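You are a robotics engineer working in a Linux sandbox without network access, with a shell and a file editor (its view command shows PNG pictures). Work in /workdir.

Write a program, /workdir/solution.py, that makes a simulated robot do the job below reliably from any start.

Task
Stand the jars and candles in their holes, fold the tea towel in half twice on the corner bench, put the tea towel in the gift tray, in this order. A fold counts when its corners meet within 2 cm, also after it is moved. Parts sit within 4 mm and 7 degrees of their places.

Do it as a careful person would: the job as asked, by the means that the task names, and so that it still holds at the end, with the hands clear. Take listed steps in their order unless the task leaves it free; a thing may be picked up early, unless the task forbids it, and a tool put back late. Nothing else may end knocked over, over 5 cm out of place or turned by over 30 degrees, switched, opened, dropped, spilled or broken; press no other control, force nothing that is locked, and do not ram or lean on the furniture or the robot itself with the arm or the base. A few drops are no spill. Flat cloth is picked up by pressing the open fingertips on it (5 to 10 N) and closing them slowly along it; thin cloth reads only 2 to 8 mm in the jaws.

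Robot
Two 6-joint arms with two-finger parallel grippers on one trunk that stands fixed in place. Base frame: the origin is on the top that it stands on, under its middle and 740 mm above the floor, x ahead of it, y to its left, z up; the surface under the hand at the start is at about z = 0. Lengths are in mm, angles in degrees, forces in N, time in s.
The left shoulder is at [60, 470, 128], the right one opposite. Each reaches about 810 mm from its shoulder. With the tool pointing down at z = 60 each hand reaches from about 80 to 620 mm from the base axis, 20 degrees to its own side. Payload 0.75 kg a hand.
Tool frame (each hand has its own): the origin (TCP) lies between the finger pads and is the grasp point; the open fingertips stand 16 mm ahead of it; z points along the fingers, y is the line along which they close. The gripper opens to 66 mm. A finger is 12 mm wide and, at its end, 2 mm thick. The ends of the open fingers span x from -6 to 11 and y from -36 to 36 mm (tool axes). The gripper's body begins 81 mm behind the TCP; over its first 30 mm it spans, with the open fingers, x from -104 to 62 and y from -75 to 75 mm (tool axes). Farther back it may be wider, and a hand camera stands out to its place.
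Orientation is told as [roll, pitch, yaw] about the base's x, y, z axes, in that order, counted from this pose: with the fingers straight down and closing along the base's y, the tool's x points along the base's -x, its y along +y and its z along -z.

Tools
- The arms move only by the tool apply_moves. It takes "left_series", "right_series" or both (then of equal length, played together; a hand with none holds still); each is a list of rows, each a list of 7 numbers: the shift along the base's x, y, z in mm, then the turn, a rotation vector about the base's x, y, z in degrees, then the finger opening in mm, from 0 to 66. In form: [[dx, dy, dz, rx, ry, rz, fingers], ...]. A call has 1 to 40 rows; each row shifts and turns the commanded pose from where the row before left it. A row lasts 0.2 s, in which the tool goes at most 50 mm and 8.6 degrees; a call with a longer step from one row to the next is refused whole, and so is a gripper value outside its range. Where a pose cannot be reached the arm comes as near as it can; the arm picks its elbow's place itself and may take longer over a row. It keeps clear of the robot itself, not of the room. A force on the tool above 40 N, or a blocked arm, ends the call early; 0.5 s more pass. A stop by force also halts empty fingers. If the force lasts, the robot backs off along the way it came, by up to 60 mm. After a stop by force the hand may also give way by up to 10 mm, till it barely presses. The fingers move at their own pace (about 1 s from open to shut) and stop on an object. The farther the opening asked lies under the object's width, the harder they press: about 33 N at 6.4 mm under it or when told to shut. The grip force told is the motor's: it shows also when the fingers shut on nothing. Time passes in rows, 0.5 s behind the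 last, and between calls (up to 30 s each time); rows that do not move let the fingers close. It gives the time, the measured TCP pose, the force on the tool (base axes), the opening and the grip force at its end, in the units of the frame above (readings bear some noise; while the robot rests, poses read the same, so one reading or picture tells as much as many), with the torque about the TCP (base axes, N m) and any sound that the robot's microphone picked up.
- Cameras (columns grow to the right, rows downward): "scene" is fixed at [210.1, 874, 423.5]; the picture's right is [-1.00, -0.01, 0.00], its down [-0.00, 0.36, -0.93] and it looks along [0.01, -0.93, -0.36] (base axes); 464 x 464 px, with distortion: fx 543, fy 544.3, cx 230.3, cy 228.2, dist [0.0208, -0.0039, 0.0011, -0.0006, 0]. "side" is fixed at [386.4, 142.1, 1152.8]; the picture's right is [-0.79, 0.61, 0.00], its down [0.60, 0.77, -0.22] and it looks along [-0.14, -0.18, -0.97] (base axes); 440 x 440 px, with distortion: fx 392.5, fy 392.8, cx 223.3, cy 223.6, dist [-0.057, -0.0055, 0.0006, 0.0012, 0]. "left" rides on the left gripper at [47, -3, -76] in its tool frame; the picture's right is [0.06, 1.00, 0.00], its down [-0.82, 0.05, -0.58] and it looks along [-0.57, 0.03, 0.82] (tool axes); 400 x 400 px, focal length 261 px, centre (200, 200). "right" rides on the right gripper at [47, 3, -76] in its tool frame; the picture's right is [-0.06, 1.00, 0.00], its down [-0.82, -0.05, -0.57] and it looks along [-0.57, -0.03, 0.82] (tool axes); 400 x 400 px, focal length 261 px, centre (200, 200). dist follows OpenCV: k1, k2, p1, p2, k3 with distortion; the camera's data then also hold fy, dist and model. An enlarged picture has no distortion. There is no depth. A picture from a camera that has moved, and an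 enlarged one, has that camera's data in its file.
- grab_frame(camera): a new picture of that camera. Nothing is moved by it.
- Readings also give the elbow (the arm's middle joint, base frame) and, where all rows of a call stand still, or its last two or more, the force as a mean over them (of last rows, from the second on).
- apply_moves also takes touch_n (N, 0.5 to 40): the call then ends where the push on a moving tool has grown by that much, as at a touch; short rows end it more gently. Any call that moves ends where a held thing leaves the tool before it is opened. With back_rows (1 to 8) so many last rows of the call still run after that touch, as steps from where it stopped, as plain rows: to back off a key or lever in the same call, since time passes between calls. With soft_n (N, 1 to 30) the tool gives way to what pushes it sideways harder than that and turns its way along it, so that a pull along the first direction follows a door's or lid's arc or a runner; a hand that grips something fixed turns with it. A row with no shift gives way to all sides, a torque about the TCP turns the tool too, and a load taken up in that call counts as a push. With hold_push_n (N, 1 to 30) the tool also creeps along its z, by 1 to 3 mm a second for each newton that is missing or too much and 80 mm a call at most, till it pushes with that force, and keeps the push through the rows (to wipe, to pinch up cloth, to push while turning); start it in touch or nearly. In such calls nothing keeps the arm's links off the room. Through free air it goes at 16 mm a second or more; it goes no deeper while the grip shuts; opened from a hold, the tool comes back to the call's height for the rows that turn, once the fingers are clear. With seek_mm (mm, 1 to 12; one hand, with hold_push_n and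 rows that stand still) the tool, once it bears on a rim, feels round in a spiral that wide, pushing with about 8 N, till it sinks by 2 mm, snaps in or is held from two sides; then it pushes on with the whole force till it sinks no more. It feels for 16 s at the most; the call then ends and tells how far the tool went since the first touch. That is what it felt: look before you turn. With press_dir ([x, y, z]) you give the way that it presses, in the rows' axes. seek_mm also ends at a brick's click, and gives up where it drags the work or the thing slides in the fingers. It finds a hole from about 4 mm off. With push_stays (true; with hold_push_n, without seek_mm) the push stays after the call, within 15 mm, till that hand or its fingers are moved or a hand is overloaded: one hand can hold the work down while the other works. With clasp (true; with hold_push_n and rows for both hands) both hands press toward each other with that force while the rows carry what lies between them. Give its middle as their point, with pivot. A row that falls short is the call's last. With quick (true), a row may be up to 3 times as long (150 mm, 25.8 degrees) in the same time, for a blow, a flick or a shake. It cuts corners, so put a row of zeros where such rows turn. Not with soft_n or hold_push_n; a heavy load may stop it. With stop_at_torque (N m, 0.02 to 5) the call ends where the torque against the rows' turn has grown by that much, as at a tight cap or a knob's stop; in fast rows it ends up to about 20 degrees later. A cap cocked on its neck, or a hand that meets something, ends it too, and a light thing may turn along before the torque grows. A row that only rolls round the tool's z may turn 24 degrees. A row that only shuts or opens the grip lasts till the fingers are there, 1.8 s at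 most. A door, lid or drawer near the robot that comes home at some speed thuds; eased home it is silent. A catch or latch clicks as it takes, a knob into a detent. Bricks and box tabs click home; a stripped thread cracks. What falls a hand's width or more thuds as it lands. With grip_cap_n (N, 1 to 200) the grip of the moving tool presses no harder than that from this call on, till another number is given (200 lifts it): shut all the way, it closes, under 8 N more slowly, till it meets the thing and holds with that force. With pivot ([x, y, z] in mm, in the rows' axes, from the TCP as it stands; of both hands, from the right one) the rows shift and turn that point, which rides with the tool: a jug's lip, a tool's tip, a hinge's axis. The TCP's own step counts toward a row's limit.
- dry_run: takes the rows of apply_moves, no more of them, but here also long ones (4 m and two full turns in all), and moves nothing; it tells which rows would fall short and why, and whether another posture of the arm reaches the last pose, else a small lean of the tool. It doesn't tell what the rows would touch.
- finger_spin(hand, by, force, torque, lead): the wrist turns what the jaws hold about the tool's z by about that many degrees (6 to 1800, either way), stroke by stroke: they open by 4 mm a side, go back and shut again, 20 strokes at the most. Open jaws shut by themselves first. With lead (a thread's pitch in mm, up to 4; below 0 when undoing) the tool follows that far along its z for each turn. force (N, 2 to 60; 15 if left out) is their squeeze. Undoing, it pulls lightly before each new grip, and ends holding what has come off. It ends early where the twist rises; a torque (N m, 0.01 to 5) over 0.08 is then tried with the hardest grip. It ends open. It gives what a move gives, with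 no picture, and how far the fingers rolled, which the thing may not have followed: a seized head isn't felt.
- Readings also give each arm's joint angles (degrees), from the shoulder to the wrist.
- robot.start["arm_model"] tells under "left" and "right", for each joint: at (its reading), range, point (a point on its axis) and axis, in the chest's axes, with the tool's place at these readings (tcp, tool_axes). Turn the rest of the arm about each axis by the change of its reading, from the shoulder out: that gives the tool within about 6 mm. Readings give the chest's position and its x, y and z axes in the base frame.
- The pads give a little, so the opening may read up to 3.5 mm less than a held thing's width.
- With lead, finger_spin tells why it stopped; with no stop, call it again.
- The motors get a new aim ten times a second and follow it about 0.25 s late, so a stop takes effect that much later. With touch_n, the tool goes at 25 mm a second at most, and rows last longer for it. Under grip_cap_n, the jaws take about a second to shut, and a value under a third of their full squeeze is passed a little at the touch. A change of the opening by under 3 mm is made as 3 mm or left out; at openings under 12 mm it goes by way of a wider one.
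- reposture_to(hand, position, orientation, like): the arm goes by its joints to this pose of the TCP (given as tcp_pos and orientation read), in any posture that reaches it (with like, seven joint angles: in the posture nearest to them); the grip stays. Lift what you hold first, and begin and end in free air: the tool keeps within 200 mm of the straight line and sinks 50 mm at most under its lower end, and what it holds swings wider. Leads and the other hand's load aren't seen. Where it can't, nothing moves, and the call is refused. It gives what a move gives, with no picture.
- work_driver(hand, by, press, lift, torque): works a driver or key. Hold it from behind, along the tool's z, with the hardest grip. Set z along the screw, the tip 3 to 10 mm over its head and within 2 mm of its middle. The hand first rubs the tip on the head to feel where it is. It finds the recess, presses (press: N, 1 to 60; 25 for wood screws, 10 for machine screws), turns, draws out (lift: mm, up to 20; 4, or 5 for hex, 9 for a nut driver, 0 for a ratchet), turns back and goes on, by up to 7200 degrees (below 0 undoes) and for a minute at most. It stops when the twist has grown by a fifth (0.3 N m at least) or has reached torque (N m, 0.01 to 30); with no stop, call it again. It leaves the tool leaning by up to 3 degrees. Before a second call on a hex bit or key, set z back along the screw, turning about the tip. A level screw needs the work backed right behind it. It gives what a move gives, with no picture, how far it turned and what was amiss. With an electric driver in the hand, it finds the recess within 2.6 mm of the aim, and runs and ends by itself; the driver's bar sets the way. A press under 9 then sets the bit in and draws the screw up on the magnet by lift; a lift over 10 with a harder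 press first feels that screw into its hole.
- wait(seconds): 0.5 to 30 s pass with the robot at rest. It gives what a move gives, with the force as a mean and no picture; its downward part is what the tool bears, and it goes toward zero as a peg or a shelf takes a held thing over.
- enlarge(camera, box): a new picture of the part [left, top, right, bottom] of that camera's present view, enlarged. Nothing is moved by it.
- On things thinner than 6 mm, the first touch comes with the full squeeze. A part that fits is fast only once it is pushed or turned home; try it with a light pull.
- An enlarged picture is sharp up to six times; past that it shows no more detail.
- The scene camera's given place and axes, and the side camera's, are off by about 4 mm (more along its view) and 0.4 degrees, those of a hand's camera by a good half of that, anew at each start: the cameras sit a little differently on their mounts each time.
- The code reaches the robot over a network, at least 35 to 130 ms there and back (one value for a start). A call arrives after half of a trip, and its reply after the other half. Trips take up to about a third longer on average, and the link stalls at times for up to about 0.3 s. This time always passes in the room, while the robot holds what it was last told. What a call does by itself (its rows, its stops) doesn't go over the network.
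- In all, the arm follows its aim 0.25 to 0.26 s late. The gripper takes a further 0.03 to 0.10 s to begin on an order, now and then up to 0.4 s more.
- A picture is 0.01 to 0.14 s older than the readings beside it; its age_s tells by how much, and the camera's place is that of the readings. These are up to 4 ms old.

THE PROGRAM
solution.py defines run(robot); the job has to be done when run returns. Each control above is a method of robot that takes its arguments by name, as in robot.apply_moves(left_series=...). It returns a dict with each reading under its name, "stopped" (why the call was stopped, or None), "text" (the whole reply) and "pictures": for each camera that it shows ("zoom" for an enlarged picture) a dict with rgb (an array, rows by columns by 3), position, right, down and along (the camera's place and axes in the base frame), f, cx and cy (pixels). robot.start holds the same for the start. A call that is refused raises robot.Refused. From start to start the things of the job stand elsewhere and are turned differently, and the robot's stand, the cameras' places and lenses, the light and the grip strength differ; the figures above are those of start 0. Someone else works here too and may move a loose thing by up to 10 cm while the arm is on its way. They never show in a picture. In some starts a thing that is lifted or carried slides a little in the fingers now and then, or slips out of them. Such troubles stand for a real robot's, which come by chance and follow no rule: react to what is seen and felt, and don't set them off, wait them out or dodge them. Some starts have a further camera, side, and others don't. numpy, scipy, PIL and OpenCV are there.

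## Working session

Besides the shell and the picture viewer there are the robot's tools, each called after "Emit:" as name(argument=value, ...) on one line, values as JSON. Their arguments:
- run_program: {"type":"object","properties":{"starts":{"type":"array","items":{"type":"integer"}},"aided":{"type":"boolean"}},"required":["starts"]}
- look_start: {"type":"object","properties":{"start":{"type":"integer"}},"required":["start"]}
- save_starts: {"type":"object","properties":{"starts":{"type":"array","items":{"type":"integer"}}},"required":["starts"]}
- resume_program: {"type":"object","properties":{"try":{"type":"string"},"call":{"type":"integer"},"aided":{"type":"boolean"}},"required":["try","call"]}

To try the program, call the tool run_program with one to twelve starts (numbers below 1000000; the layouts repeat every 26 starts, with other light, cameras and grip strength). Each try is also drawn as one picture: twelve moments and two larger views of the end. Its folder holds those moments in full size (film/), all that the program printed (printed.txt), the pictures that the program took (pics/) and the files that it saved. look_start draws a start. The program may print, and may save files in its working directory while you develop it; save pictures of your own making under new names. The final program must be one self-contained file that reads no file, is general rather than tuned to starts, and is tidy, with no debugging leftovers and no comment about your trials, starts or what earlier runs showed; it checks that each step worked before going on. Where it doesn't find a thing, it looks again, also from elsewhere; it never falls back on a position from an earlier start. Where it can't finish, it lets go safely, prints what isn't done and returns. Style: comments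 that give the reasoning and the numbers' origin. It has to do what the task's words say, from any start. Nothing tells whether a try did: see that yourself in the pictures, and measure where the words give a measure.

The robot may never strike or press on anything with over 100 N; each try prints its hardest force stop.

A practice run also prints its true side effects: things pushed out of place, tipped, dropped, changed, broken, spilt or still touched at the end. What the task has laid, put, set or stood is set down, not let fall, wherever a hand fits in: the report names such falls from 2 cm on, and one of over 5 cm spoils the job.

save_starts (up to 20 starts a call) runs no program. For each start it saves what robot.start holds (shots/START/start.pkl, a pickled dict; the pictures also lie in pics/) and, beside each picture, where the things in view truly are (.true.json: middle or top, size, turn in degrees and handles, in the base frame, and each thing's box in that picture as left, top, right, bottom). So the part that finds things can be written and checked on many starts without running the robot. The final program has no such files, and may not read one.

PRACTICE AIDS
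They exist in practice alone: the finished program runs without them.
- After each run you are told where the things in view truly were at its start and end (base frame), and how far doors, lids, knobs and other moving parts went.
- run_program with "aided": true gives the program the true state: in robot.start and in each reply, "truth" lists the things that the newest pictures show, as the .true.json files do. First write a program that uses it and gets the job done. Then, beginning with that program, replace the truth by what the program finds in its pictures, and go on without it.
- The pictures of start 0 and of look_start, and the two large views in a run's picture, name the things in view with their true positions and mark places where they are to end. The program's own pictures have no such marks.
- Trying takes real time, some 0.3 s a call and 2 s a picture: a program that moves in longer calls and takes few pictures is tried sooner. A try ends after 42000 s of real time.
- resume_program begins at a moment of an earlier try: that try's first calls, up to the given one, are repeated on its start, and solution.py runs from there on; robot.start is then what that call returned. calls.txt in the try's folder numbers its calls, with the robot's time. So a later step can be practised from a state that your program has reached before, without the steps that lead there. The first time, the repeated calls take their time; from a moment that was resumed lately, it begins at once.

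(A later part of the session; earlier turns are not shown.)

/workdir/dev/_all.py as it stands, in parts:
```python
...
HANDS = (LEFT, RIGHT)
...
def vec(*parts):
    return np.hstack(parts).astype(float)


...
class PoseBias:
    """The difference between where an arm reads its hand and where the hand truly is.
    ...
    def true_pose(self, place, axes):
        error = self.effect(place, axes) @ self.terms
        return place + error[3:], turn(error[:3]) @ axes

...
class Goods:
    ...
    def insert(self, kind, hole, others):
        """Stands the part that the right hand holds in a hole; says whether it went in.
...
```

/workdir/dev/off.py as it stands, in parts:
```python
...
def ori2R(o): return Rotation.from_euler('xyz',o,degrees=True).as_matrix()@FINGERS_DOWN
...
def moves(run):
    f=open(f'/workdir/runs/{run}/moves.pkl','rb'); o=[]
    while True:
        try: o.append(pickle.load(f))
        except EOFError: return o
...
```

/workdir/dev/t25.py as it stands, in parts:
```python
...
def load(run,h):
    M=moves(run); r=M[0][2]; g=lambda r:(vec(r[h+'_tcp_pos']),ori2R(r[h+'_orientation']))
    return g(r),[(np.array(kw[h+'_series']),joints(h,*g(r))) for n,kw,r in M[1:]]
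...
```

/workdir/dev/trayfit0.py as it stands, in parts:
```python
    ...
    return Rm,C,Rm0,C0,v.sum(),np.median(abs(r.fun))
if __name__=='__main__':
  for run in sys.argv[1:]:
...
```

```bash
cd /workdir && cat src/30_picture.py src/40_tray.py src/45_eyes.py src/50_survey.py
```

```text
# ---------------------------------------------------------------- pictures

def blur(image, sigma):
    return cv2.GaussianBlur(image.astype(np.float32), (0, 0), sigma)


def sample(image, pixels, outside=0.0):
    """The image's values at the (column, row) pairs in `pixels`."""
    shape = pixels.shape[:-1]
    flat = np.nan_to_num(pixels.reshape(-1, 2), nan=-9.0)
    return ndimage.map_coordinates(image, flat.T[::-1], order=1, cval=outside, output=float).reshape(shape)


def disc(radius):
    return cv2.getStructuringElement(cv2.MORPH_ELLIPSE, (2 * int(radius) + 1,) * 2)


def grow(mask, radius):
    return cv2.dilate(mask.astype(np.uint8), disc(radius)) > 0


def shrink(mask, radius):
    return cv2.erode(mask.astype(np.uint8), disc(radius)) > 0


class Lens:
    """A pinhole camera; the columns of `axes` are its right, down and along."""

    def __init__(self, place, axes, focal, centre):
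        self.place, self.axes, self.focal, self.centre = place, axes, focal, centre

    def moved(self, change):
        """This camera turned about itself by change[:3] and shifted by change[3:]."""
        return Lens(self.place + change[3:], turn(change[:3]) @ self.axes, self.focal, self.centre)

    def pixels(self, points):
        seen = (points - self.place) @ self.axes
        depth = np.where(seen[..., 2:] > 1, seen[..., 2:], np.nan)
        return self.focal * seen[..., :2] / depth + self.centre

    def rays(self, pixels):
        flat = (np.asarray(pixels, float) - self.centre) / self.focal
        return np.concatenate([flat, np.ones_like(flat[..., :1])], -1) @ self.axes.T

    def on_level(self, pixels, height):
        """Where the pixels' rays meet the level plane at that height."""
        rays = self.rays(pixels)
        return self.place + rays * (height - self.place[2]) / np.minimum(rays[..., 2:], -1e-6)


class Plan:
    """A level grid over part of the bench: x runs along its columns, y along its rows."""

    def __init__(self, low, high, step):
        self.low, self.step = vec(low[:2]), step
        self.xy = np.dstack(np.meshgrid(np.arange(low[0], high[0], step), np.arange(low[1], high[1], step)))
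        self.shape = self.xy.shape[:2]

    def points(self, height):
        return np.dstack([self.xy, np.full(self.shape, float(height))])

    def draw(self, lens, image, height):
        """A picture's channel as it would look from above if all lay at that height."""
        at = np.nan_to_num(lens.pixels(self.points(height)), nan=-9.0).astype(np.float32)
        return cv2.remap(image.astype(np.float32), at[..., 0], at[..., 1], cv2.INTER_LINEAR)

    def cell(self, points):
        return (np.asarray(points)[..., :2] - self.low) / self.step

    def place(self, cells):
        return np.asarray(cells) * self.step + self.low


# One finger's outline as the hand camera sees it, in tool axes, with the jaws shut; measured
# in pictures: its flank, its end and its inner edge. The hull encloses all of it that shows.
FINGER_OUTLINE = np.array([[11.7, 4.0, 4.0], [8.8, 0.2, 16.0], [-1.4, 0.2, 16.0], [-9.0, 2.4, -4.0]])
FINGER_HULL = np.array([[10, -0.5, 17], [-2.5, -0.5, 17], [10, 3, 17], [-33, 7, -62], [22, 4, -30],
                        [23, 25, -30], [-33, 36, -62]], float)


class Picture:
    """A hand camera's picture with its true pose and its colours told apart.

    Colours are logarithms of channel ratios, counted from the bench's own tint, so that they
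    depend neither on shade nor on the camera's colour cast. Measured this way, `warmth` (red to
    blue) is -0.1 on the towel's white, 0 on the bench, 0.2 on the board and 0.7 on the tray;
    `yellow` (green to blue, less red to green) is 0 on all these, 0.5 on wax, over 0.7 on
    lids and below -0.5 on red."""

    def __init__(self, hand, rgb, lens, tool, opening, tint=None):
        self.hand, self.lens, self.tool = hand, lens, tool
        self.rgb = rgb.astype(np.float32)
        self.free = ~self.fingers(opening)
        log = np.log(blur(self.rgb, 0.9) + 3)
        ratios = np.dstack([log[..., 0] - log[..., 1], log[..., 1] - log[..., 2]])
        self.tint = self.bench_tint(ratios) if tint is None else tint
        red, green = np.moveaxis(ratios - self.tint, -1, 0).astype(np.float32)
        self.warmth, self.yellow, self.redness = red + green, green - red, red
        self.light = blur(self.rgb[..., :2].mean(2), 0.6)

    def fingers(self, opening):
        place, axes = self.tool
        mask = np.zeros(self.rgb.shape[:2], np.uint8)
        for side in (1, -1):
            corners = (FINGER_HULL + [0, opening / 2, 0]) * [1, side, 1]
            pixels = self.lens.pixels(corners @ axes.T + place)
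            cv2.fillConvexPoly(mask, cv2.convexHull(np.round(pixels).astype(np.int32)), 1)
        return mask > 0

    def bench_tint(self, ratios):
        """The commonest pale, warm tint among the pixels that fall on the bench."""
        rows, columns = np.indices(self.free.shape)
        spots = self.lens.on_level(np.dstack([columns, rows]), 0)
        use = self.free & (self.rgb.min(2) > 45) & (abs(spots[..., 0] - 280) < 300) & (abs(spots[..., 1]) < 560)
        counts, reds, greens = np.histogram2d(*ratios[use].T, bins=110, range=[[-0.2, 0.24], [-0.1, 0.34]])
        peak = np.unravel_index(blur(counts, 4).argmax(), counts.shape)
        return vec(reds[peak[0]], greens[peak[1]]) + 0.002

    @property
    def wood(self):
        return self.free & (self.warmth > 0.38) & (abs(self.yellow - 0.04) < 0.2) & (self.light > 12)

    @property
    def bench(self):
        return self.free & (abs(self.warmth - 0.02) < 0.07) & (abs(self.yellow) < 0.1) & (self.light > 35)

    @property
    def gold(self):
        # A lid's highlight runs over the red channel's range, and so looks less warm than it is.
        warm = (self.redness > -0.12) & (self.warmth > 0.5) | (self.rgb[..., 0] > 240)
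        return (self.free | (self.light > 30)) & (self.yellow > 0.28) & warm

    @property
    def goldness(self):
        """Linear in the pixel's mix, like `woodiness`: 0 on bench and wood, above 0 on wax and lids."""
        red, green, blue = np.moveaxis(blur(self.rgb, 0.6), -1, 0)
        excess = green - np.sqrt(red * blue) * np.exp((self.tint[1] - self.tint[0]) / 2)
        return np.clip(excess, 0, 25) * ((self.redness > -0.2) | (red > 240))

    @property
    def woodiness(self):
        """Linear in the pixel's mix, so that it places edges truly: 0 on the bench, however shaded."""
        return blur(self.rgb[..., 0] - self.rgb[..., 2] * np.exp(self.tint.sum()), 0.6)


def find_edges(image, pixels, normals, span, floor):
    """Along each normal, the offset within `span` pixels where the image rises most steeply."""
    offsets = np.arange(-span, span + 0.01, 0.25)
    line = pixels[:, None] + offsets[:, None] * normals[:, None]
    rise = (sample(image, line + 0.8 * normals[:, None], np.nan)
            - sample(image, line - 0.8 * normals[:, None], np.nan))
    best = np.nan_to_num(rise, nan=-1e9).argmax(1)
    steepest = rise[np.arange(len(best)), best]
    return offsets[best], (steepest > floor) & (best > 0) & (best < len(offsets) - 1) & ~np.isnan(rise).any(1)


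def fit_edges(outline, measure, start, spread, spans):
    """Fits a model's parameters so that its outline lies on the picture's edges.

    outline(x) gives the outline's pixels and those of points just beside them, along the
    outline and across it; measure(pixels, normals, span) gives offsets and their validity;
    `spread` is how far each parameter may be expected from `start`.
    Gives the parameters, their information matrix and which points lie on an edge."""
    x = vec(start)
    for span in spans:
        pixels, along, across = outline(x)
        normals = (along - pixels)[:, ::-1] * [1, -1]
        normals /= np.linalg.norm(normals, axis=1, keepdims=True) + 1e-9
        normals *= np.sign(((across - pixels) * normals).sum(1))[:, None]
        offsets, valid = measure(pixels, normals, span)
        edges = (pixels + offsets[:, None] * normals)[valid]

        def misfit(x):
            return np.nan_to_num(((outline(x)[0][valid] - edges) * normals[valid]).sum(1))

        scale = max(0.5, span / 5)
        for _ in range(4):
            error = misfit(x)
            slopes = np.array([misfit(x + d) - error for d in np.diag(np.full(len(x), 1e-2))]).T / 1e-2
            weighted = slopes.T / (scale ** 2 + error ** 2)
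            information = weighted @ slopes
            prior = np.diag(1 / vec(spread) ** 2)
            x = x - np.linalg.solve(information + prior, weighted @ error + prior @ (x - start))
    valid[valid] = abs(misfit(x)) < 1.0
    return x, information, valid


def camera_offset(picture):
    """How far the camera sits from its told place on the hand (tool axes), from the open fingers."""
    place, axes = picture.tool
    points, along, across = [], [], []
    for side in (1, -1):
        corners = (FINGER_OUTLINE + [0, 33, 0]) * [1, side, 1]
        for a, b, outward in zip(corners, corners[1:], ([0, 0, 1], [0, -side, 0], [0, -side, 0])):
            for share in np.linspace(0.15, 0.85, 12):
                points.append(a + share * (b - a))
                along.append(unit(b - a))
                across.append(outward)
    points, along, across = (np.array(v) @ axes.T for v in (points, along, across))
    points = points + place

    def outline(offset):
        lens = picture.lens.moved(vec(0, 0, 0, axes @ offset))
        return lens.pixels(points), lens.pixels(points + along), lens.pixels(points + across)

    # The fingers are dark and without colour: all else is brighter in at least one channel.
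    bright = np.minimum(blur(picture.rgb.max(2), 0.6), 130)
    offset, _, on_edge = fit_edges(outline, lambda *at: find_edges(bright, *at, floor=8),
                                   np.zeros(3), [3, 3, 3], (16, 10, 5, 3))
    return offset, on_edge.mean()


# ---------------------------------------------------------------- the gift tray

# Measured in pictures, in the tray's own frame: x across it, y toward the holes.
TRAY_HALF, TRAY_TOP, TRAY_FLOOR = vec(128, 155), 24.0, 6.0
BAY_MIDDLE, BAY_HALF = vec(0, -57), vec(120, 90)
JAR, CANDLE = "jar", "candle"
HOLE_RADIUS = {JAR: 19.5, CANDLE: 11.5}
HOLES = [(kind, vec(x, y)) for kind, y in ((JAR, 122), (CANDLE, 62)) for x in (-75, 0, 75)]


def box_sides(middle, half, count):
    """Points along a rectangle's sides and the outward normal at each."""
    points, normals = [], []
    for normal in ((1, 0), (0, 1), (-1, 0), (0, -1)):
        for share in np.linspace(-0.95, 0.95, count):
            points.append(middle + half * (vec(normal) + share * vec(normal[::-1])))
            normals.append(normal)
    return np.array(points), np.array(normals, float)


def circle(count):
    angles = np.linspace(0, 2 * np.pi, count, endpoint=False)
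    return np.stack([np.cos(angles), np.sin(angles)], 1)


def raised(points, height):
    points = np.asarray(points, float)
    return np.concatenate([points[..., :2], np.broadcast_to(height, points.shape[:-1])[..., None]], -1)


class Tray:
    """The tray's pose on the bench: x, y and yaw."""

    def __init__(self, pose):
        self.pose = vec(pose)

    def to_base(self, points, height):
        return raised(points, height) @ turn_z(self.pose[2]).T + vec(self.pose[:2], 0)

    def to_own(self, points):
        return ((raised(points, 0) - vec(self.pose[:2], 0)) @ turn_z(self.pose[2]))[..., :2]

    def distance(self, points):
        """Level distance from the tray's outline; below 0 inside."""
        return box_distance(self.to_own(points), TRAY_HALF)


def box_distance(points, half):
    beyond = abs(points) - half
    return np.linalg.norm(np.maximum(beyond, 0), axis=-1) + np.minimum(beyond.max(-1), 0)


def search_tray(picture):
    """Rough tray poses, best first: its outline must hold the wood, and its holes be dark."""
    plan = Plan((-80, -860), (800, 300), 4.0)
    wood = plan.draw(picture.lens, picture.wood, TRAY_TOP)
    bench = plan.draw(picture.lens, picture.bench, TRAY_TOP)
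    if wood.sum() * plan.step ** 2 < 12000:
        return []
    light = plan.draw(picture.lens, np.log(picture.light + 5), TRAY_TOP)
    usual = blur(light * wood, 7) / (blur(wood, 7) + 1e-3)
    dark = blur(np.clip(usual - light, -0.1, 0.5) * (wood > 0.9), 1.0)
    reach = 56
    pattern = Plan((-reach * plan.step,) * 2, ((reach + 1) * plan.step,) * 2, plan.step)
    found = []
    for yaw in range(0, 360, 4):
        own = Tray((0, 0, yaw)).to_own(pattern.xy)
        rim = box_distance(own, TRAY_HALF)
        bay = box_distance(own - BAY_MIDDLE, BAY_HALF)
        holes = np.min([np.linalg.norm(own - at, axis=2) - HOLE_RADIUS[kind] for kind, at in HOLES], axis=0)
        shaded = 1.0 * (holes < 0) + 0.5 * ((bay < 0) & (bay > -12)) - 0.25 * ((holes > 3) & (bay > 3) & (rim < 0))
        score = sum(cv2.matchTemplate(image, weight.astype(np.float32), cv2.TM_CCORR)
                    for image, weight in ((wood - bench, rim < 0), (dark, 12 * shaded)))
        _, best, _, cell = cv2.minMaxLoc(score)
        found.append((best, vec(plan.place(vec(cell) + reach), yaw)))
    found.sort(key=lambda entry: -entry[0])
    distinct = []
    for _, pose in found:
        if all(abs(wrap(pose[2] - other[2])) > 40 for other in distinct):
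            distinct.append(pose)
    return distinct[:4]


def fit_tray(picture, tray, spread, spans, start=np.zeros(6)):
    """The camera's turn and shift that lay the tray's outline and holes on the picture's edges.

    Gives that change, its information matrix, the number of points that lie on an edge, and
    their share of those that are in view."""
    ring = circle(32)
    inner = [box_sides(BAY_MIDDLE, BAY_HALF, 20)] + [(at + HOLE_RADIUS[kind] * ring, ring) for kind, at in HOLES]
    outer, outward = box_sides(0, TRAY_HALF, 24)
    # Where the camera faces a side of the tray, the outline against the bench is its foot.
    facing = ((tray.to_own(picture.lens.place) - outer) * outward).sum(1) > 0
    own = np.vstack([outer] + [points for points, _ in inner])
    normals = np.vstack([-outward] + [normals for _, normals in inner])
    is_outer = np.arange(len(own)) < len(outer)
    heights = np.full(len(own), TRAY_TOP)
    heights[:len(outer)][facing] = 0
    points = [tray.to_base(own + step, heights) for step in (0, normals[:, ::-1] * [1, -1], normals)]
    wood, woodiness = picture.wood, picture.woodiness
    red = blur(picture.rgb[..., 0], 0.6)
    plain = grow(wood, 1) | grow(picture.free & (abs(picture.warmth - 0.1) < 0.15), 2) & picture.free
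    in_view = np.zeros(len(own), bool)

    def outline(change):
        lens = picture.lens.moved(change)
        return [lens.pixels(p) for p in points]

    def measure(pixels, across, span):
        offsets, valid = find_edges(red, pixels, across, span, 5)
        offsets[is_outer], valid[is_outer] = find_edges(woodiness, pixels[is_outer], across[is_outer], span, 10)
        before, behind = (pixels + (offsets + step)[:, None] * across for step in (-3, 3))
        clear = (sample(wood, behind) > 0.9) & (np.where(is_outer, sample(plain, before), sample(wood, before)) > 0.9)
        in_view[:] = (sample(wood | picture.bench, pixels - 3 * across) > 0.9) & (
            sample(wood | picture.bench, pixels + 3 * across) > 0.9)
        return offsets, valid & clear

    change, information, on_edge = fit_edges(outline, measure, start, spread, spans)
    return change, information, int(on_edge.sum()), (on_edge & in_view).sum() / max(in_view.sum(), 1)


class Survey:
    """A Kalman filter over both arms' hidden errors and the tray's pose, fed by views of the tray."""

    # What the model of the arms leaves unexplained in one view: degrees, then mm.
    VIEW_NOISE = np.diag(vec([0.15] * 3, [0.6] * 3) ** 2)

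    def __init__(self, body):
        self.bias = {hand: body.arm[hand].bias for hand in HANDS}
        self.tray = None
        self.covariance = np.diag(vec(PoseBias.SPREAD, PoseBias.SPREAD, 0, 0, 0) ** 2)

    def loosen_tray(self, shift, yaw):
        self.covariance[-3:, -3:] += np.diag(vec(shift, shift, yaw) ** 2)

    def restart_tray(self, pose):
        self.tray = Tray(pose)
        self.covariance[-3:], self.covariance[:, -3:] = 0, 0
        self.loosen_tray(60, 20)

    def slopes(self, picture):
        """How the camera's pose, taken relative to the tray, follows the filter's state."""
        size = len(PoseBias.SPREAD)
        effect = self.bias[picture.hand].effect(*picture.read_pose)
        effect[3:] += np.radians(cross_matrix(picture.tool[0] - picture.lens.place)) @ effect[:3]
        slopes = np.zeros((6, len(self.covariance)))
        first = HANDS.index(picture.hand) * size
        slopes[:, first:first + size] = effect
        slopes[3:5, -3:-1] = -np.eye(2)
        slopes[:, -1] = -vec(UP, np.radians(np.cross(UP, picture.lens.place - vec(self.tray.pose[:2], 0))))
        return slopes

    def doubt(self, picture):
        slopes = self.slopes(picture)
        return slopes @ self.covariance @ slopes.T + self.VIEW_NOISE

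    def surprise(self, picture, change, information):
        return float(change @ np.linalg.solve(self.doubt(picture) + self.noise(information), change))

    @staticmethod
    def noise(information):
        # Neighbouring edge points err together, so they are worth less than their number.
        return np.linalg.inv(information / 3 + np.diag(1 / vec([8] * 3, [80] * 3) ** 2))

    def learn(self, picture, change, information):
        slopes = self.slopes(picture)
        gain = self.covariance @ slopes.T @ np.linalg.inv(self.doubt(picture) + self.noise(information))
        self.covariance -= gain @ slopes @ self.covariance
        self.covariance = (self.covariance + self.covariance.T) / 2
        step = gain @ change
        for hand, terms in zip(HANDS, np.split(step[:-3], 2)):
            self.bias[hand].terms += terms
        self.tray.pose += step[-3:]


# ---------------------------------------------------------------- the hand cameras

CAMERA_PLACE = {LEFT: vec(47, -3, -76), RIGHT: vec(47, 3, -76)}
# The middle of what the open fingers leave clear in a hand camera's picture, in tool axes.
CLEAR_VIEW = unit(vec(-0.38, 0, 0.92))


def looking_at(hand, eye, target, facing):
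    """The tool pose with the camera at `eye` and `target` in clear view, its far side toward `facing`."""
    axes = tool_axes(facing)
    now, wanted = axes @ CLEAR_VIEW, unit(target - eye)
    axes = turn(unit(np.cross(now, wanted)) * np.degrees(np.arccos(np.clip(now @ wanted, -1, 1)))) @ axes
    return eye - axes @ CAMERA_PLACE[hand], axes


class Eyes:
    """Takes the hand cameras' pictures, and keeps the tray and the arms' errors up to date by them."""

    def __init__(self, body):
        self.body, self.robot = body, body.robot
        self.survey = Survey(body)
        self.mount, self.room, self.tint = {}, {}, dict.fromkeys(HANDS)
        for hand in HANDS:
            shot = self.robot.start["pictures"][hand]
            told = Rotation.from_matrix(np.array([shot["right"], shot["down"], shot["along"]]).T).as_matrix()
            self.mount[hand] = [CAMERA_PLACE[hand].copy(), body.arm[hand].read_axes.T @ told]
            picture = self.picture(hand, shot)
            self.measure_mount(picture)
            clear = np.pad(~picture.fingers(66), 1)
            self.room[hand] = (ndimage.distance_transform_edt(clear) - ndimage.distance_transform_edt(~clear))[1:-1, 1:-1]

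    @property
    def tray(self):
        return self.survey.tray

    def measure_mount(self, picture):
        offset, share = camera_offset(picture)
        if share > 0.7:
            self.mount[picture.hand][0] += offset
        return share > 0.7

    def lens(self, hand, tool, shot):
        (place, axes), (mount_place, mount_axes) = tool, self.mount[hand]
        return Lens(place + axes @ mount_place, axes @ mount_axes, shot["f"], vec(shot["cx"], shot["cy"]))

    def picture(self, hand, shot):
        arm = self.body.arm[hand]
        picture = Picture(hand, shot["rgb"], self.lens(hand, arm.pose, shot), arm.pose, arm.opening, self.tint[hand])
        picture.shot, picture.read_pose = shot, (arm.read_place, arm.read_axes)
        return picture

    def refresh(self, picture):
        picture.tool = self.body.arm[picture.hand].bias.true_pose(*picture.read_pose)
        picture.lens = self.lens(picture.hand, picture.tool, picture.shot)

    def look(self, hand, points=None, margin=0.0):
        """A new picture; with `points`, enlarged to hold them and `margin` mm around them."""
        if points is not None:
            shot = self.robot.start["pictures"][hand]
            size = shot["rgb"].shape[0]
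            lens = self.lens(hand, self.body.arm[hand].pose, shot)
            around = np.reshape(points, (-1, 1, 3)) + margin * raised(circle(8), 0)
            pixels = np.clip(np.nan_to_num(lens.pixels(around.reshape(-1, 3))), 0, size)
            low, high = pixels.min(0), pixels.max(0)
            side = int(np.clip((high - low).max(), size / 5, size))
            left, top = np.clip((low + high - side) / 2, 0, size - side).astype(int).tolist()
            if side < 0.9 * size:
                reply = self.robot.enlarge(camera=hand, box=[left, top, left + side, top + side])
                return self.picture(hand, reply["pictures"]["zoom"])
        return self.picture(hand, self.robot.grab_frame(camera=hand)["pictures"][hand])

    def room_in_view(self, hand, pose, points):
        """How many pixels the worst of `points` would lie clear of the open fingers and the picture's rim."""
        lens = self.lens(hand, pose, self.robot.start["pictures"][hand])
        return sample(self.room[hand], lens.pixels(np.array(points)), -300.0).min()

    def look_at_tray(self, hand):
        corners = TRAY_HALF * [[1, 1], [1, -1], [-1, -1], [-1, 1]]
        return self.look(hand, self.tray.to_base(corners, TRAY_TOP), 40)

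    def track_tray(self, picture, least=60):
        """Learns from a picture that shows the tray where it is expected; says whether it did."""
        spread = np.sqrt(np.diag(self.survey.doubt(picture)))
        fit = lambda start: fit_tray(picture, self.tray, 3 * spread + [1, 1, 1, 5, 5, 5], (12, 9, 6, 4, 2.5), start)
        best = fit(np.zeros(6))
        if best[3] < 0.9:
            best = max(best, fit(self.aim_at_tray(picture, self.tray)), key=lambda result: result[2])
        change, information, count, share = best
        if count < least or share < 0.62 or self.survey.surprise(picture, change, information) > 40:
            return False
        self.survey.learn(picture, change, information)
        self.refresh(picture)
        return True

    @staticmethod
    def aim_at_tray(picture, tray):
        """The camera's turn that best lays the tray's outline over the wood in the picture."""
        own = Plan(-TRAY_HALF + 4, TRAY_HALF, 10.0).xy.reshape(-1, 2)
        points = tray.to_base(own, TRAY_TOP)
        rim, outward = box_sides(0, TRAY_HALF, 20)
        around = tray.to_base(rim + 14 * outward, TRAY_TOP / 2)
        wood = blur(1.0 * picture.wood - picture.bench, 1.5)

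        def score(turned):
            lens = picture.lens.moved(vec(picture.lens.axes @ turned, 0, 0, 0))
            return sample(wood, lens.pixels(points)).sum() - 2 * sample(wood, lens.pixels(around)).sum()

        best = np.zeros(3)
        for step, count in ((2.0, 4), (0.7, 2)):
            steps = step * np.arange(-count, count + 1)
            best = max((best + (a, b, c) for a in steps for b in steps for c in (-1.5 * step, 0, 1.5 * step)), key=score)
        return vec(picture.lens.axes @ best, 0, 0, 0)

    def find_tray(self, picture):
        """Looks for the tray anywhere in the picture; says whether it was found."""
        fits = []
        for pose in search_tray(picture):
            _, _, count, share = fit = fit_tray(picture, Tray(pose), [3, 3, 3, 25, 25, 12], (12, 9, 6, 4, 2.5))
            if count > 90 and share > 0.68:
                fits.append((count * share ** 2, pose, fit))
        if not fits:
            return False
        _, pose, (change, information, _, _) = max(fits, key=lambda entry: entry[0])
        self.survey.restart_tray(pose)
        self.survey.learn(picture, change, information)
        self.refresh(picture)
        return True


# ---------------------------------------------------------------- finding the tray and the arms' errors

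# Places of the camera, and rolls of the wrist, from which each hand looks at the tray. They
# spread over the postures in which the hand will work.
SURVEY_VIEWS = {
    RIGHT: [((330, -330, 300), 80), ((250, -230, 260), 0), ((330, -200, 300), -80), ((240, -120, 300), -130)],
    LEFT: [((300, 180, 330), -100), ((380, 60, 300), -50), ((270, 30, 220), 0), ((380, 60, 300), 60),
           ((280, 160, 300), 110)]}
OVERVIEWS = [((270, -330, 380), 0), ((250, -200, 380), 0), ((270, -450, 380), 0), ((330, -300, 330), -40)]


def view_pose(hand, eye, target, roll):
    """The reachable way of looking at `target` from near `eye` with the wrist nearest to `roll`."""
    for pull in (0, 0.15, 0.3, 0.5):
        nearer = eye + pull * vec((target - eye)[:2], 0)
        poses = [looking_at(hand, nearer, target, facing) for facing in range(0, 360, 10)]
        poses = [pose for pose in poses if joint_margin(hand, *pose) > 3]
        if poses:
            return min(poses, key=lambda pose: abs(joints(hand, *pose)[5] - roll))
    return None


def locate_tray(body, eyes):
    for place, yaw in OVERVIEWS:
        body.travel({RIGHT: (vec(place), tool_axes(yaw))}, opening=66)
        picture = eyes.look(RIGHT)
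        if eyes.tint[RIGHT] is None:
            eyes.tint[RIGHT] = picture.tint
        if eyes.find_tray(picture):
            return
    raise Trouble("the gift tray is not to be seen")


def survey_arms(body, eyes):
    body.park([LEFT], opening=66)
    eyes.tint[LEFT] = eyes.look(LEFT).tint
    locate_tray(body, eyes)
    for hand in (RIGHT, LEFT):
        for eye, roll in SURVEY_VIEWS[hand]:
            pose = view_pose(hand, vec(eye), vec(eyes.tray.pose[:2], TRAY_TOP), roll)
            if pose is not None:
                body.travel({hand: pose})
                eyes.track_tray(eyes.look_at_tray(hand))
        body.park([hand])
```

```bash
cd /workdir && cat dev/devlib.py dev/off.py dev/build.py dev/z.sh dev/v.sh dev/sel.sh
```

```text
# development wrapper: logs calls, truth and pictures
import pickle, json, cv2, numpy as np, time, os
np.set_printoptions(precision=1,suppress=True,linewidth=200)
class Spy:
    def __init__(s,robot,savepics=False):
        s._r=robot; s.start=robot.start; s.Refused=robot.Refused; s.truth=robot.start.get('truth'); s.n=0; s.np=0
        s.f=open('log.txt','w',buffering=1); s.clock=robot.start.get('clock',0); s.last=robot.start; s.savepics=savepics; s.tag=''
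    def log(s,*a): print(*a,file=s.f)
    def __getattr__(s,name):
        fn=getattr(s._r,name)
        def call(**kw):
            s.n+=1
            try: r=fn(**kw)
            except s.Refused as e:
                s.log(f'#{s.n} {name} REFUSED {e}'); raise
            s.truth=r.get('truth',s.truth)
            if 'clock' in r:
                s.clock=r['clock']; s.last=r
                with open('moves.pkl','ab') as f: pickle.dump((name,kw,{k:v for k,v in r.items() if k not in('pictures','text','truth')}),f)
                o={k:(len(v) if k.endswith('series') else v) for k,v in kw.items()}
                hs=[h for h in('left','right') if h+'_series' in kw] or ['left','right']
                s.log(f'#{s.n} t={s.clock} {name[:5]}',' '.join(f'{k[:6]}={v}' for k,v in o.items()),' | '.join(f"{h[0]} {r[h+'_tcp_pos']} {r[h+'_orientation']} F{r[h+'_wrist_force']} o{r[h+'_opening']} g{r[h+'_grasp_force']}" for h in hs))
                extra=[l for l in r['text'].split('\n') if not l.startswith(('clock','left_','right_','chest','left joints','right joints'))]
                if extra: s.log('   TEXT',extra)
            if r.get('pictures'):
                s.np+=1; p=list(r['pictures'].values())[0]
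                s.log(f'#{s.n} pic {s.np} {kw} {s.tag}')
                pickle.dump(dict(pic={k:v for k,v in p.items() if k!='rgb'},kw=kw,tag=s.tag,call=s.n,last={k:v for k,v in s.last.items() if k not in('pictures','text','truth','arm_model')},truth=s.truth),open(f'p{s.np:03d}.pkl','wb'))
                cv2.imwrite(f'p{s.np:03d}.png',p['rgb'][:,:,::-1])
            return r
        return call
    def thing(s,name): return [t for t in s.truth if t['name']==name]
    def corners(s): return np.array(s.thing('tea towel')[0]['own_corners'])
    def towel(s,msg=''):
        t=s.thing('tea towel')[0]; m=f"   towel {msg} {[[int(v) for v in c] for c in t['own_corners']]} open {t['lies_open']} top {t['top_z']} "+str({k:v for k,v in t.items() if k not in('name','own_corners','lies_open','top_z','corners','box','centre')} or '')
        s.log(m); print(m); return t
    def zoomat(s,cam,p,half):
        c=s.start['pictures'].get(cam) if cam in('scene','side') else None
        if c is None:
            c=s.grab_frame(camera=cam)['pictures'][cam]
            if cam in ('scene','side'): s.start['pictures'][cam]=c
        q=np.array([c['right'],c['down'],c['along']])@(np.array(p)-c['position']); u=c['f']*q[:2]/q[2]+[c['cx'],c['cy']]; r=c['f']*half/q[2]
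        W=c['rgb'].shape[0]; r=min(r,W/2-1); u=np.clip(u,r,W-r)
        return s.enlarge(camera=cam,box=[int(v) for v in(u[0]-r,u[1]-r,u[0]+r,u[1]+r)])
import sys,pickle,glob,json; sys.path.insert(0,'/workdir/dev')
import numpy as np
_src=''.join(open(p).read() for p in sorted(glob.glob('/workdir/src/*.py')))
exec(compile(_src,'/workdir/dev/_all.py','exec')); open('/workdir/dev/_all.py','w').write(_src)
np.set_printoptions(precision=2,suppress=True,linewidth=200)
def ori2R(o): return Rotation.from_euler('xyz',o,degrees=True).as_matrix()@FINGERS_DOWN
def rawpic(h,p,last,rgb=None,tint=None):
    ax=Rotation.from_matrix(np.array([p['right'],p['down'],p['along']]).T).as_matrix()
    return Picture(h,p['rgb'] if rgb is None else rgb,Lens(vec(p['position']),ax,p['f'],vec(p['cx'],p['cy'])),(vec(last[h+'_tcp_pos']),ori2R(last[h+'_orientation'])),last[h+'_opening'],tint)
def shot(s): return pickle.load(open(f'/workdir/shots/{s}/start.pkl','rb'))
def truth(s): return json.load(open(f'/workdir/shots/{s}/pics/000_scene.true.json'))['things']
class FakeRobot:
    def __init__(s,start): s.start=start
def mkeyes(st):
    b=Body(FakeRobot(shot(st%26) if isinstance(st,int) else st)); return b,Eyes(b)
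def kept(run,n):
    d=pickle.load(open(f'/workdir/runs/{run}/k{n:03d}.pkl','rb')); rgb=cv2.imread(f'/workdir/runs/{run}/p{n:03d}.png')[:,:,::-1]
    p=Picture(d['hand'],rgb,Lens(*d['lens']),d['tool'],d['opening'],d['tint']); p.truth=d['truth']; return p
def towel_truth(p): return np.array([t for t in p.truth if t['name']=='tea towel'][0]['own_corners'])
def plan_rgb(p,plan,z=2): return np.clip(plan.draw(p.lens,p.rgb,z),0,255).astype(np.uint8)[:,:,::-1].copy()
def moves(run):
    f=open(f'/workdir/runs/{run}/moves.pkl','rb'); o=[]
    while True:
        try: o.append(pickle.load(f))
        except EOFError: return o
def jac(h,q):
    fr,el,wr,tcp=links(h,q); s=-SIDE[h]
    ax=[s*fr[0][:,2],fr[1][:,1],fr[2][:,1],s*fr[3][:,2],fr[4][:,1],s*fr[5][:,2]]; pv=[SHOULDER[h]]*2+[el]+[wr]*3
    return np.array([vec(np.cross(a,tcp-p)/1000,a) for a,p in zip(ax,pv)]).T
import sys,glob
# build.py [exp.py]: concatenates src parts (+ an experiment / the dev wrapper) into solution.py
parts=sorted(glob.glob('/workdir/src/*.py'))
txt=''.join(open(p).read() for p in parts)
for a in sys.argv[1:]:
    txt+="\n\nimport sys; sys.path.insert(0,'/workdir/dev')\nfrom devlib import *\n"+open(a).read()
open('/workdir/solution.py','w').write(txt)
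compile(txt,'solution.py','exec')
#!/bin/bash
# z.sh cols size [pattern] : montage of the newest run's zoomed pictures
d=$(ls -d /workdir/runs/* | tail -1); tail -1 $d/calls.txt; grep -h TEXT $d/log.txt | grep -v "stops so far: [0-9]*, the hardest at [0-9]* N'\]" | cut -c1-200 | head -4
python3 /workdir/dev/tile.py /workdir/viz/a.png ${1:-3} ${2:-420} $(grep " pic " $d/log.txt | grep -E "${3:-box}" | awk '{printf "'$d'/p%03d.png\n",$3}')
#!/bin/bash
# v.sh cols size [glob]: montage of the newest run's pictures
d=$(ls -d /workdir/runs/* | tail -1); echo $d
python3 /workdir/dev/tile.py /workdir/viz/a.png ${1:-3} ${2:-400} $d/${3:-p[0-9]*.png}
tail -1 $d/calls.txt; grep -h TEXT $d/log.txt | cut -c1-220 | tail -5
#!/bin/bash
# sel.sh run pattern first count cols size : montage of pictures whose log line matches
d=/workdir/runs/$1; f=$(grep " pic " $d/log.txt | grep -E "$2" | awk '{printf "'$d'/p%03d.png\n",$3}' | tail -n +$3 | head -$4); python3 /workdir/dev/tile.py /workdir/viz/a.png ${5:-4} ${6:-350} $f
```

```bash
cd /workdir && for r in 046 047 048 049; do echo == $r; tail -n 12 runs/${r}_start2/printed.txt | cut -c1-220; done
cat > /tmp/roll.py <<'E'
import sys; sys.path.insert(0,'/workdir/dev')
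from off import *
terms=pickle.load(open('/workdir/runs/010_start2/cal.pkl','rb'))[4]
B={h:PoseBias(h) for h in HANDS}
for h in HANDS: B[h].terms=terms[h]
for run in sys.argv[1:]:
    print(run); M=moves(run)
    for i,(n,kw,r) in enumerate(M):
        if 'hold_push_n' in kw or (i+1<len(M) and 'hold_push_n' in M[i+1][1]):
            s=''
            for h in HANDS:
                if h+'_series' in kw:
                    p,A=B[h].true_pose(vec(r[h+'_tcp_pos']),ori2R(r[h+'_orientation'])); y=A[:,1]*np.sign(A[0,1])
                    s+=f" {h[0]} tip {p+A@vec(3.7,0,16)} roll {np.degrees(y[2]):.2f} F {r[h+'_wrist_force']} T {r[h+'_ft_torque']} o {r[h+'_opening']}"
            print(i,kw.get('hold_push_n'),s)
E
python3 /tmp/roll.py 048_start2 049_start2
```

```text
== 046
ridge 3.1 2.6 None
   towel  [[134, 190, 260], [100, 184, 33], [115, -89, 25], [127, -69, 264]] open 0.09 top 339.0 
   towel  [[428, 187, 1], [186, 179, 1], [185, -97, 1], [445, -66, 1]] open 0.71 top 25.0 
   towel  [[445, 188, 1], [189, 177, 1], [193, -100, 1], [463, -67, 3]] open 0.73 top 22.0 
== 047
   towel  [[435, 193, 3], [168, 181, 1], [166, -95, 1], [433, -71, 1]] open 0.7 top 21.0 
   towel  [[454, 188, 4], [184, 194, 1], [165, -83, 1], [439, -69, 1]] open 0.72 top 19.0 
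   towel  [[517, 185, 4], [239, 198, 1], [213, -77, 1], [493, -70, 1]] open 0.74 top 14.0 
== 048
ridge 2.6 3.1 None
draw [-10.   28.1  21.1  -6. ] [np.float64(0.0180787444498173), np.float64(-1.0430343085533031)]
   towel  [[390, 214, 53], [380, 190, 33], [391, -75, 31], [388, -46, 43]] open 0.08 top 230.0 
[398.1 165.8 211.5] [396.8 -57.1 211.6]
   towel  [[382, 214, 2], [383, 200, 1], [385, -76, 5], [395, -61, 1]] open 0.51 top 27.0 
gaps [14, 18, 275, 276, 290, 261]
== 049
ridge 8.1 2.6 None
draw [-4.   7.8 24.8 -8. ] [np.float64(-0.16100688110583633), np.float64(2.270948709663491)]
   towel  [[401, 212, 55], [382, 182, 24], [407, -89, 30], [399, -46, 45]] open 0.1 top 226.0 
[398.4 165.7 213.6] [398.7 -57.1 212.3]
   towel  [[379, 213, 1], [383, 193, 1], [382, -84, 7], [394, -60, 1]] open 0.51 top 30.0 
gaps [20, 27, 273, 277, 297, 253]
048_start2
2 None  l tip [386.15 151.57   2.06] roll 0.29 F [2.0, -0.5, 10.6] T [0.2, 0.26, -0.04] o 43.9 r tip [388.27 -71.93   4.44] roll 0.14 F [0.8, 1.5, 5.3] T [-0.15, 0.0, 0.02] o 43.9
3 8  l tip [386.05 151.67   2.06] roll 0.29 F [0.0, -0.5, 11.0] T [0.09, 0.13, 0.0] o 43.7 r tip [388.93 -71.47   3.94] roll 0.32 F [0.0, -0.8, 7.4] T [-0.17, -0.05, -0.02] o 43.9
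4 8  l tip [386.4  149.75   2.16] roll 0.48 F [-1.8, 0.3, 9.4] T [-0.04, -0.11, 0.0] o 2.6 r tip [388.5  -68.9    4.24] roll 0.50 F [0.3, 1.2, 9.1] T [-0.05, 0.04, -0.01] o 3.1
049_start2
2 None  l tip [385.95 151.62   2.28] roll -0.01 F [1.4, -0.1, 5.2] T [0.14, 0.11, -0.02] o 31.7 r tip [389.44 -72.33   4.32] roll 0.05 F [0.8, 2.1, 5.1] T [-0.14, 0.03, 0.03] o 32.0
3 8  l tip [386.83 150.13   2.26] roll 0.28 F [-0.6, 1.4, 10.6] T [0.17, 0.22, -0.08] o 31.7 r tip [390.54 -70.83   4.16] roll 0.31 F [0.9, 1.4, 8.2] T [-0.19, 0.0, 0.04] o 31.7
4 8  l tip [386.24 148.92   2.75] roll 0.57 F [0.6, -1.8, 10.2] T [0.1, 0.09, -0.04] o 8.1 r tip [391.84 -70.44   4.16] roll 0.59 F [0.9, 0.2, 10.5] T [-0.07, 0.08, -0.04] o 2.6
```

```bash
cd /workdir && grep -h "towel" runs/0{2[4-9],3[4-9],4[0-9]}_start2/printed.txt | grep -E "open (0.9|1.0|0.8[5-9])" | cut -c1-160; grep " pic " runs/046_start2/log.txt | tail -5; ls runs/046_start2 | head -30; python3 - <<'E'
import pickle
d=pickle.load(open('/workdir/runs/048_start2/p001.pkl','rb'))
print([t for t in d['truth'] if t['name']=='tea towel'])
import glob
f=sorted(glob.glob('/workdir/runs/048_start2/p0*.pkl'))[-1]
d=pickle.load(open(f,'rb'))
print([t for t in d['truth'] if t['name']=='tea towel'], d['pic'])
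E
```

```text
   towel  [[480, 191, 3], [144, 155, 1], [130, -76, 11], [482, -78, 1]] open 0.86 top 23.0 
   towel  [[480, 191, 3], [152, 144, 1], [104, -77, 8], [482, -78, 1]] open 0.88 top 23.0 
   towel  [[380, 205, 4], [54, 82, 3], [82, -151, 4], [453, -53, 1]] open 0.93 top 20.0 
   towel  [[484, 209, 5], [113, 166, 23], [116, -87, 2], [490, -65, 1]] open 0.97 top 23.0 
   towel  [[460, 195, 5], [92, 198, 2], [127, -72, 2], [436, -58, 1]] open 0.89 top 22.0 
#8 pic 2 {'camera': 'scene'} 
#9 pic 3 {'camera': 'scene', 'box': [167, 40, 440, 312]} 
#11 pic 4 {'camera': 'scene', 'box': [26, 166, 216, 356]} 
#15 pic 5 {'camera': 'side'} 
#16 pic 6 {'camera': 'side', 'box': [146, 132, 334, 320]} 
cal.pkl
calls.txt
film
film.png
log.txt
moves.pkl
p001.pkl
p001.png
p002.pkl
p002.png
p003.pkl
p003.png
p004.pkl
p004.png
p005.pkl
p005.png
p006.pkl
p006.png
pics
printed.txt
solution.py
[{'name': 'tea towel', 'centre': [363.0, 45.0, 3.0], 'corners': [[189.0, 177.0, 1.0], [193.0, -100.0, 1.0], [482.0, -82.0, 1.0], [478.0, 188.0, 2.0]], 'top_z': 22.0, 'own_corners': [[445.0, 188.0, 1.0], [189.0, 177.0, 1.0], [193.0, -100.0, 1.0], [463.0, -67.0, 3.0]], 'lies_open': 0.73}]
[{'name': 'tea towel', 'centre': [295.0, 65.0, 3.0], 'corners': [[200.0, 197.0, 15.0], [205.0, -76.0, 2.0], [385.0, -76.0, 5.0], [382.0, 214.0, 2.0]], 'top_z': 27.0, 'own_corners': [[382.0, 214.0, 2.0], [383.0, 200.0, 1.0], [385.0, -76.0, 5.0], [395.0, -61.0, 1.0]], 'lies_open': 0.51}] {'position': array([ 388.4,  -50.5, 1151.7]), 'right': array([0.466 , 0.8848, 0.    ]), 'down': array([ 0.879 , -0.463 , -0.1139]), 'along': array([-0.1008,  0.0531, -0.9935]), 'f': 973.2, 'cx': 180.8, 'cy': 214.5, 'age_s': 0.032}
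```

```bash
cd /workdir && cat > dev/plan.py <<'E'
# plan.py out run:pic ... : side/scene pictures warped to a plan view (x up, y left) with a 50 mm grid
import sys,pickle,cv2,numpy as np
def plan(run,n,x0=40,x1=580,y0=-200,y1=300,st=1.0,z=1):
    d=pickle.load(open(f'/workdir/runs/{run}/p{n:03d}.pkl','rb')); p=d['pic']; im=cv2.imread(f'/workdir/runs/{run}/p{n:03d}.png')
    X,Y=np.meshgrid(np.arange(x1,x0,-st),np.arange(y1,y0,-st),indexing='ij'); P=np.dstack([X,Y,np.full(X.shape,z)])-p['position']
    q=P@np.array([p['right'],p['down'],p['along']]).T; u=(p['f']*q[...,:2]/q[...,2:]+[p['cx'],p['cy']]).astype(np.float32)
    o=cv2.remap(im,u[...,0],u[...,1],cv2.INTER_CUBIC)
    for x in range(100,x1,100):
        for y in range(-100,y1,100): cv2.drawMarker(o,(int((y1-y)/st),int((x1-x)/st)),(255,0,0),cv2.MARKER_CROSS,7,1)
    cv2.putText(o,f'{run}:{n}',(4,14),0,.45,(255,0,0),1); return o
if __name__=='__main__':
    ims=[plan(a.split(':')[0],int(a.split(':')[1])) for a in sys.argv[1:]]
    cv2.imwrite('/workdir/viz/a.png',np.hstack(ims))
E
for r in 035 041 045; do grep " pic " runs/${r}_start2/log.txt | grep side | tail -1; done; python3 dev/plan.py 046_start2:6 045_start2:$(grep " pic " runs/045_start2/log.txt | grep side | tail -1 | awk '{print $3}') 041_start2:$(grep " pic " runs/041_start2/log.txt | grep side | tail -1 | awk '{print $3}')
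```

```text
#18 pic 5 {'camera': 'side', 'box': [146, 132, 334, 320]} 
#10 pic 3 {'camera': 'side', 'box': [146, 132, 334, 320]} 
#11 pic 4 {'camera': 'side', 'box': [206, 266, 251, 310]} 
```

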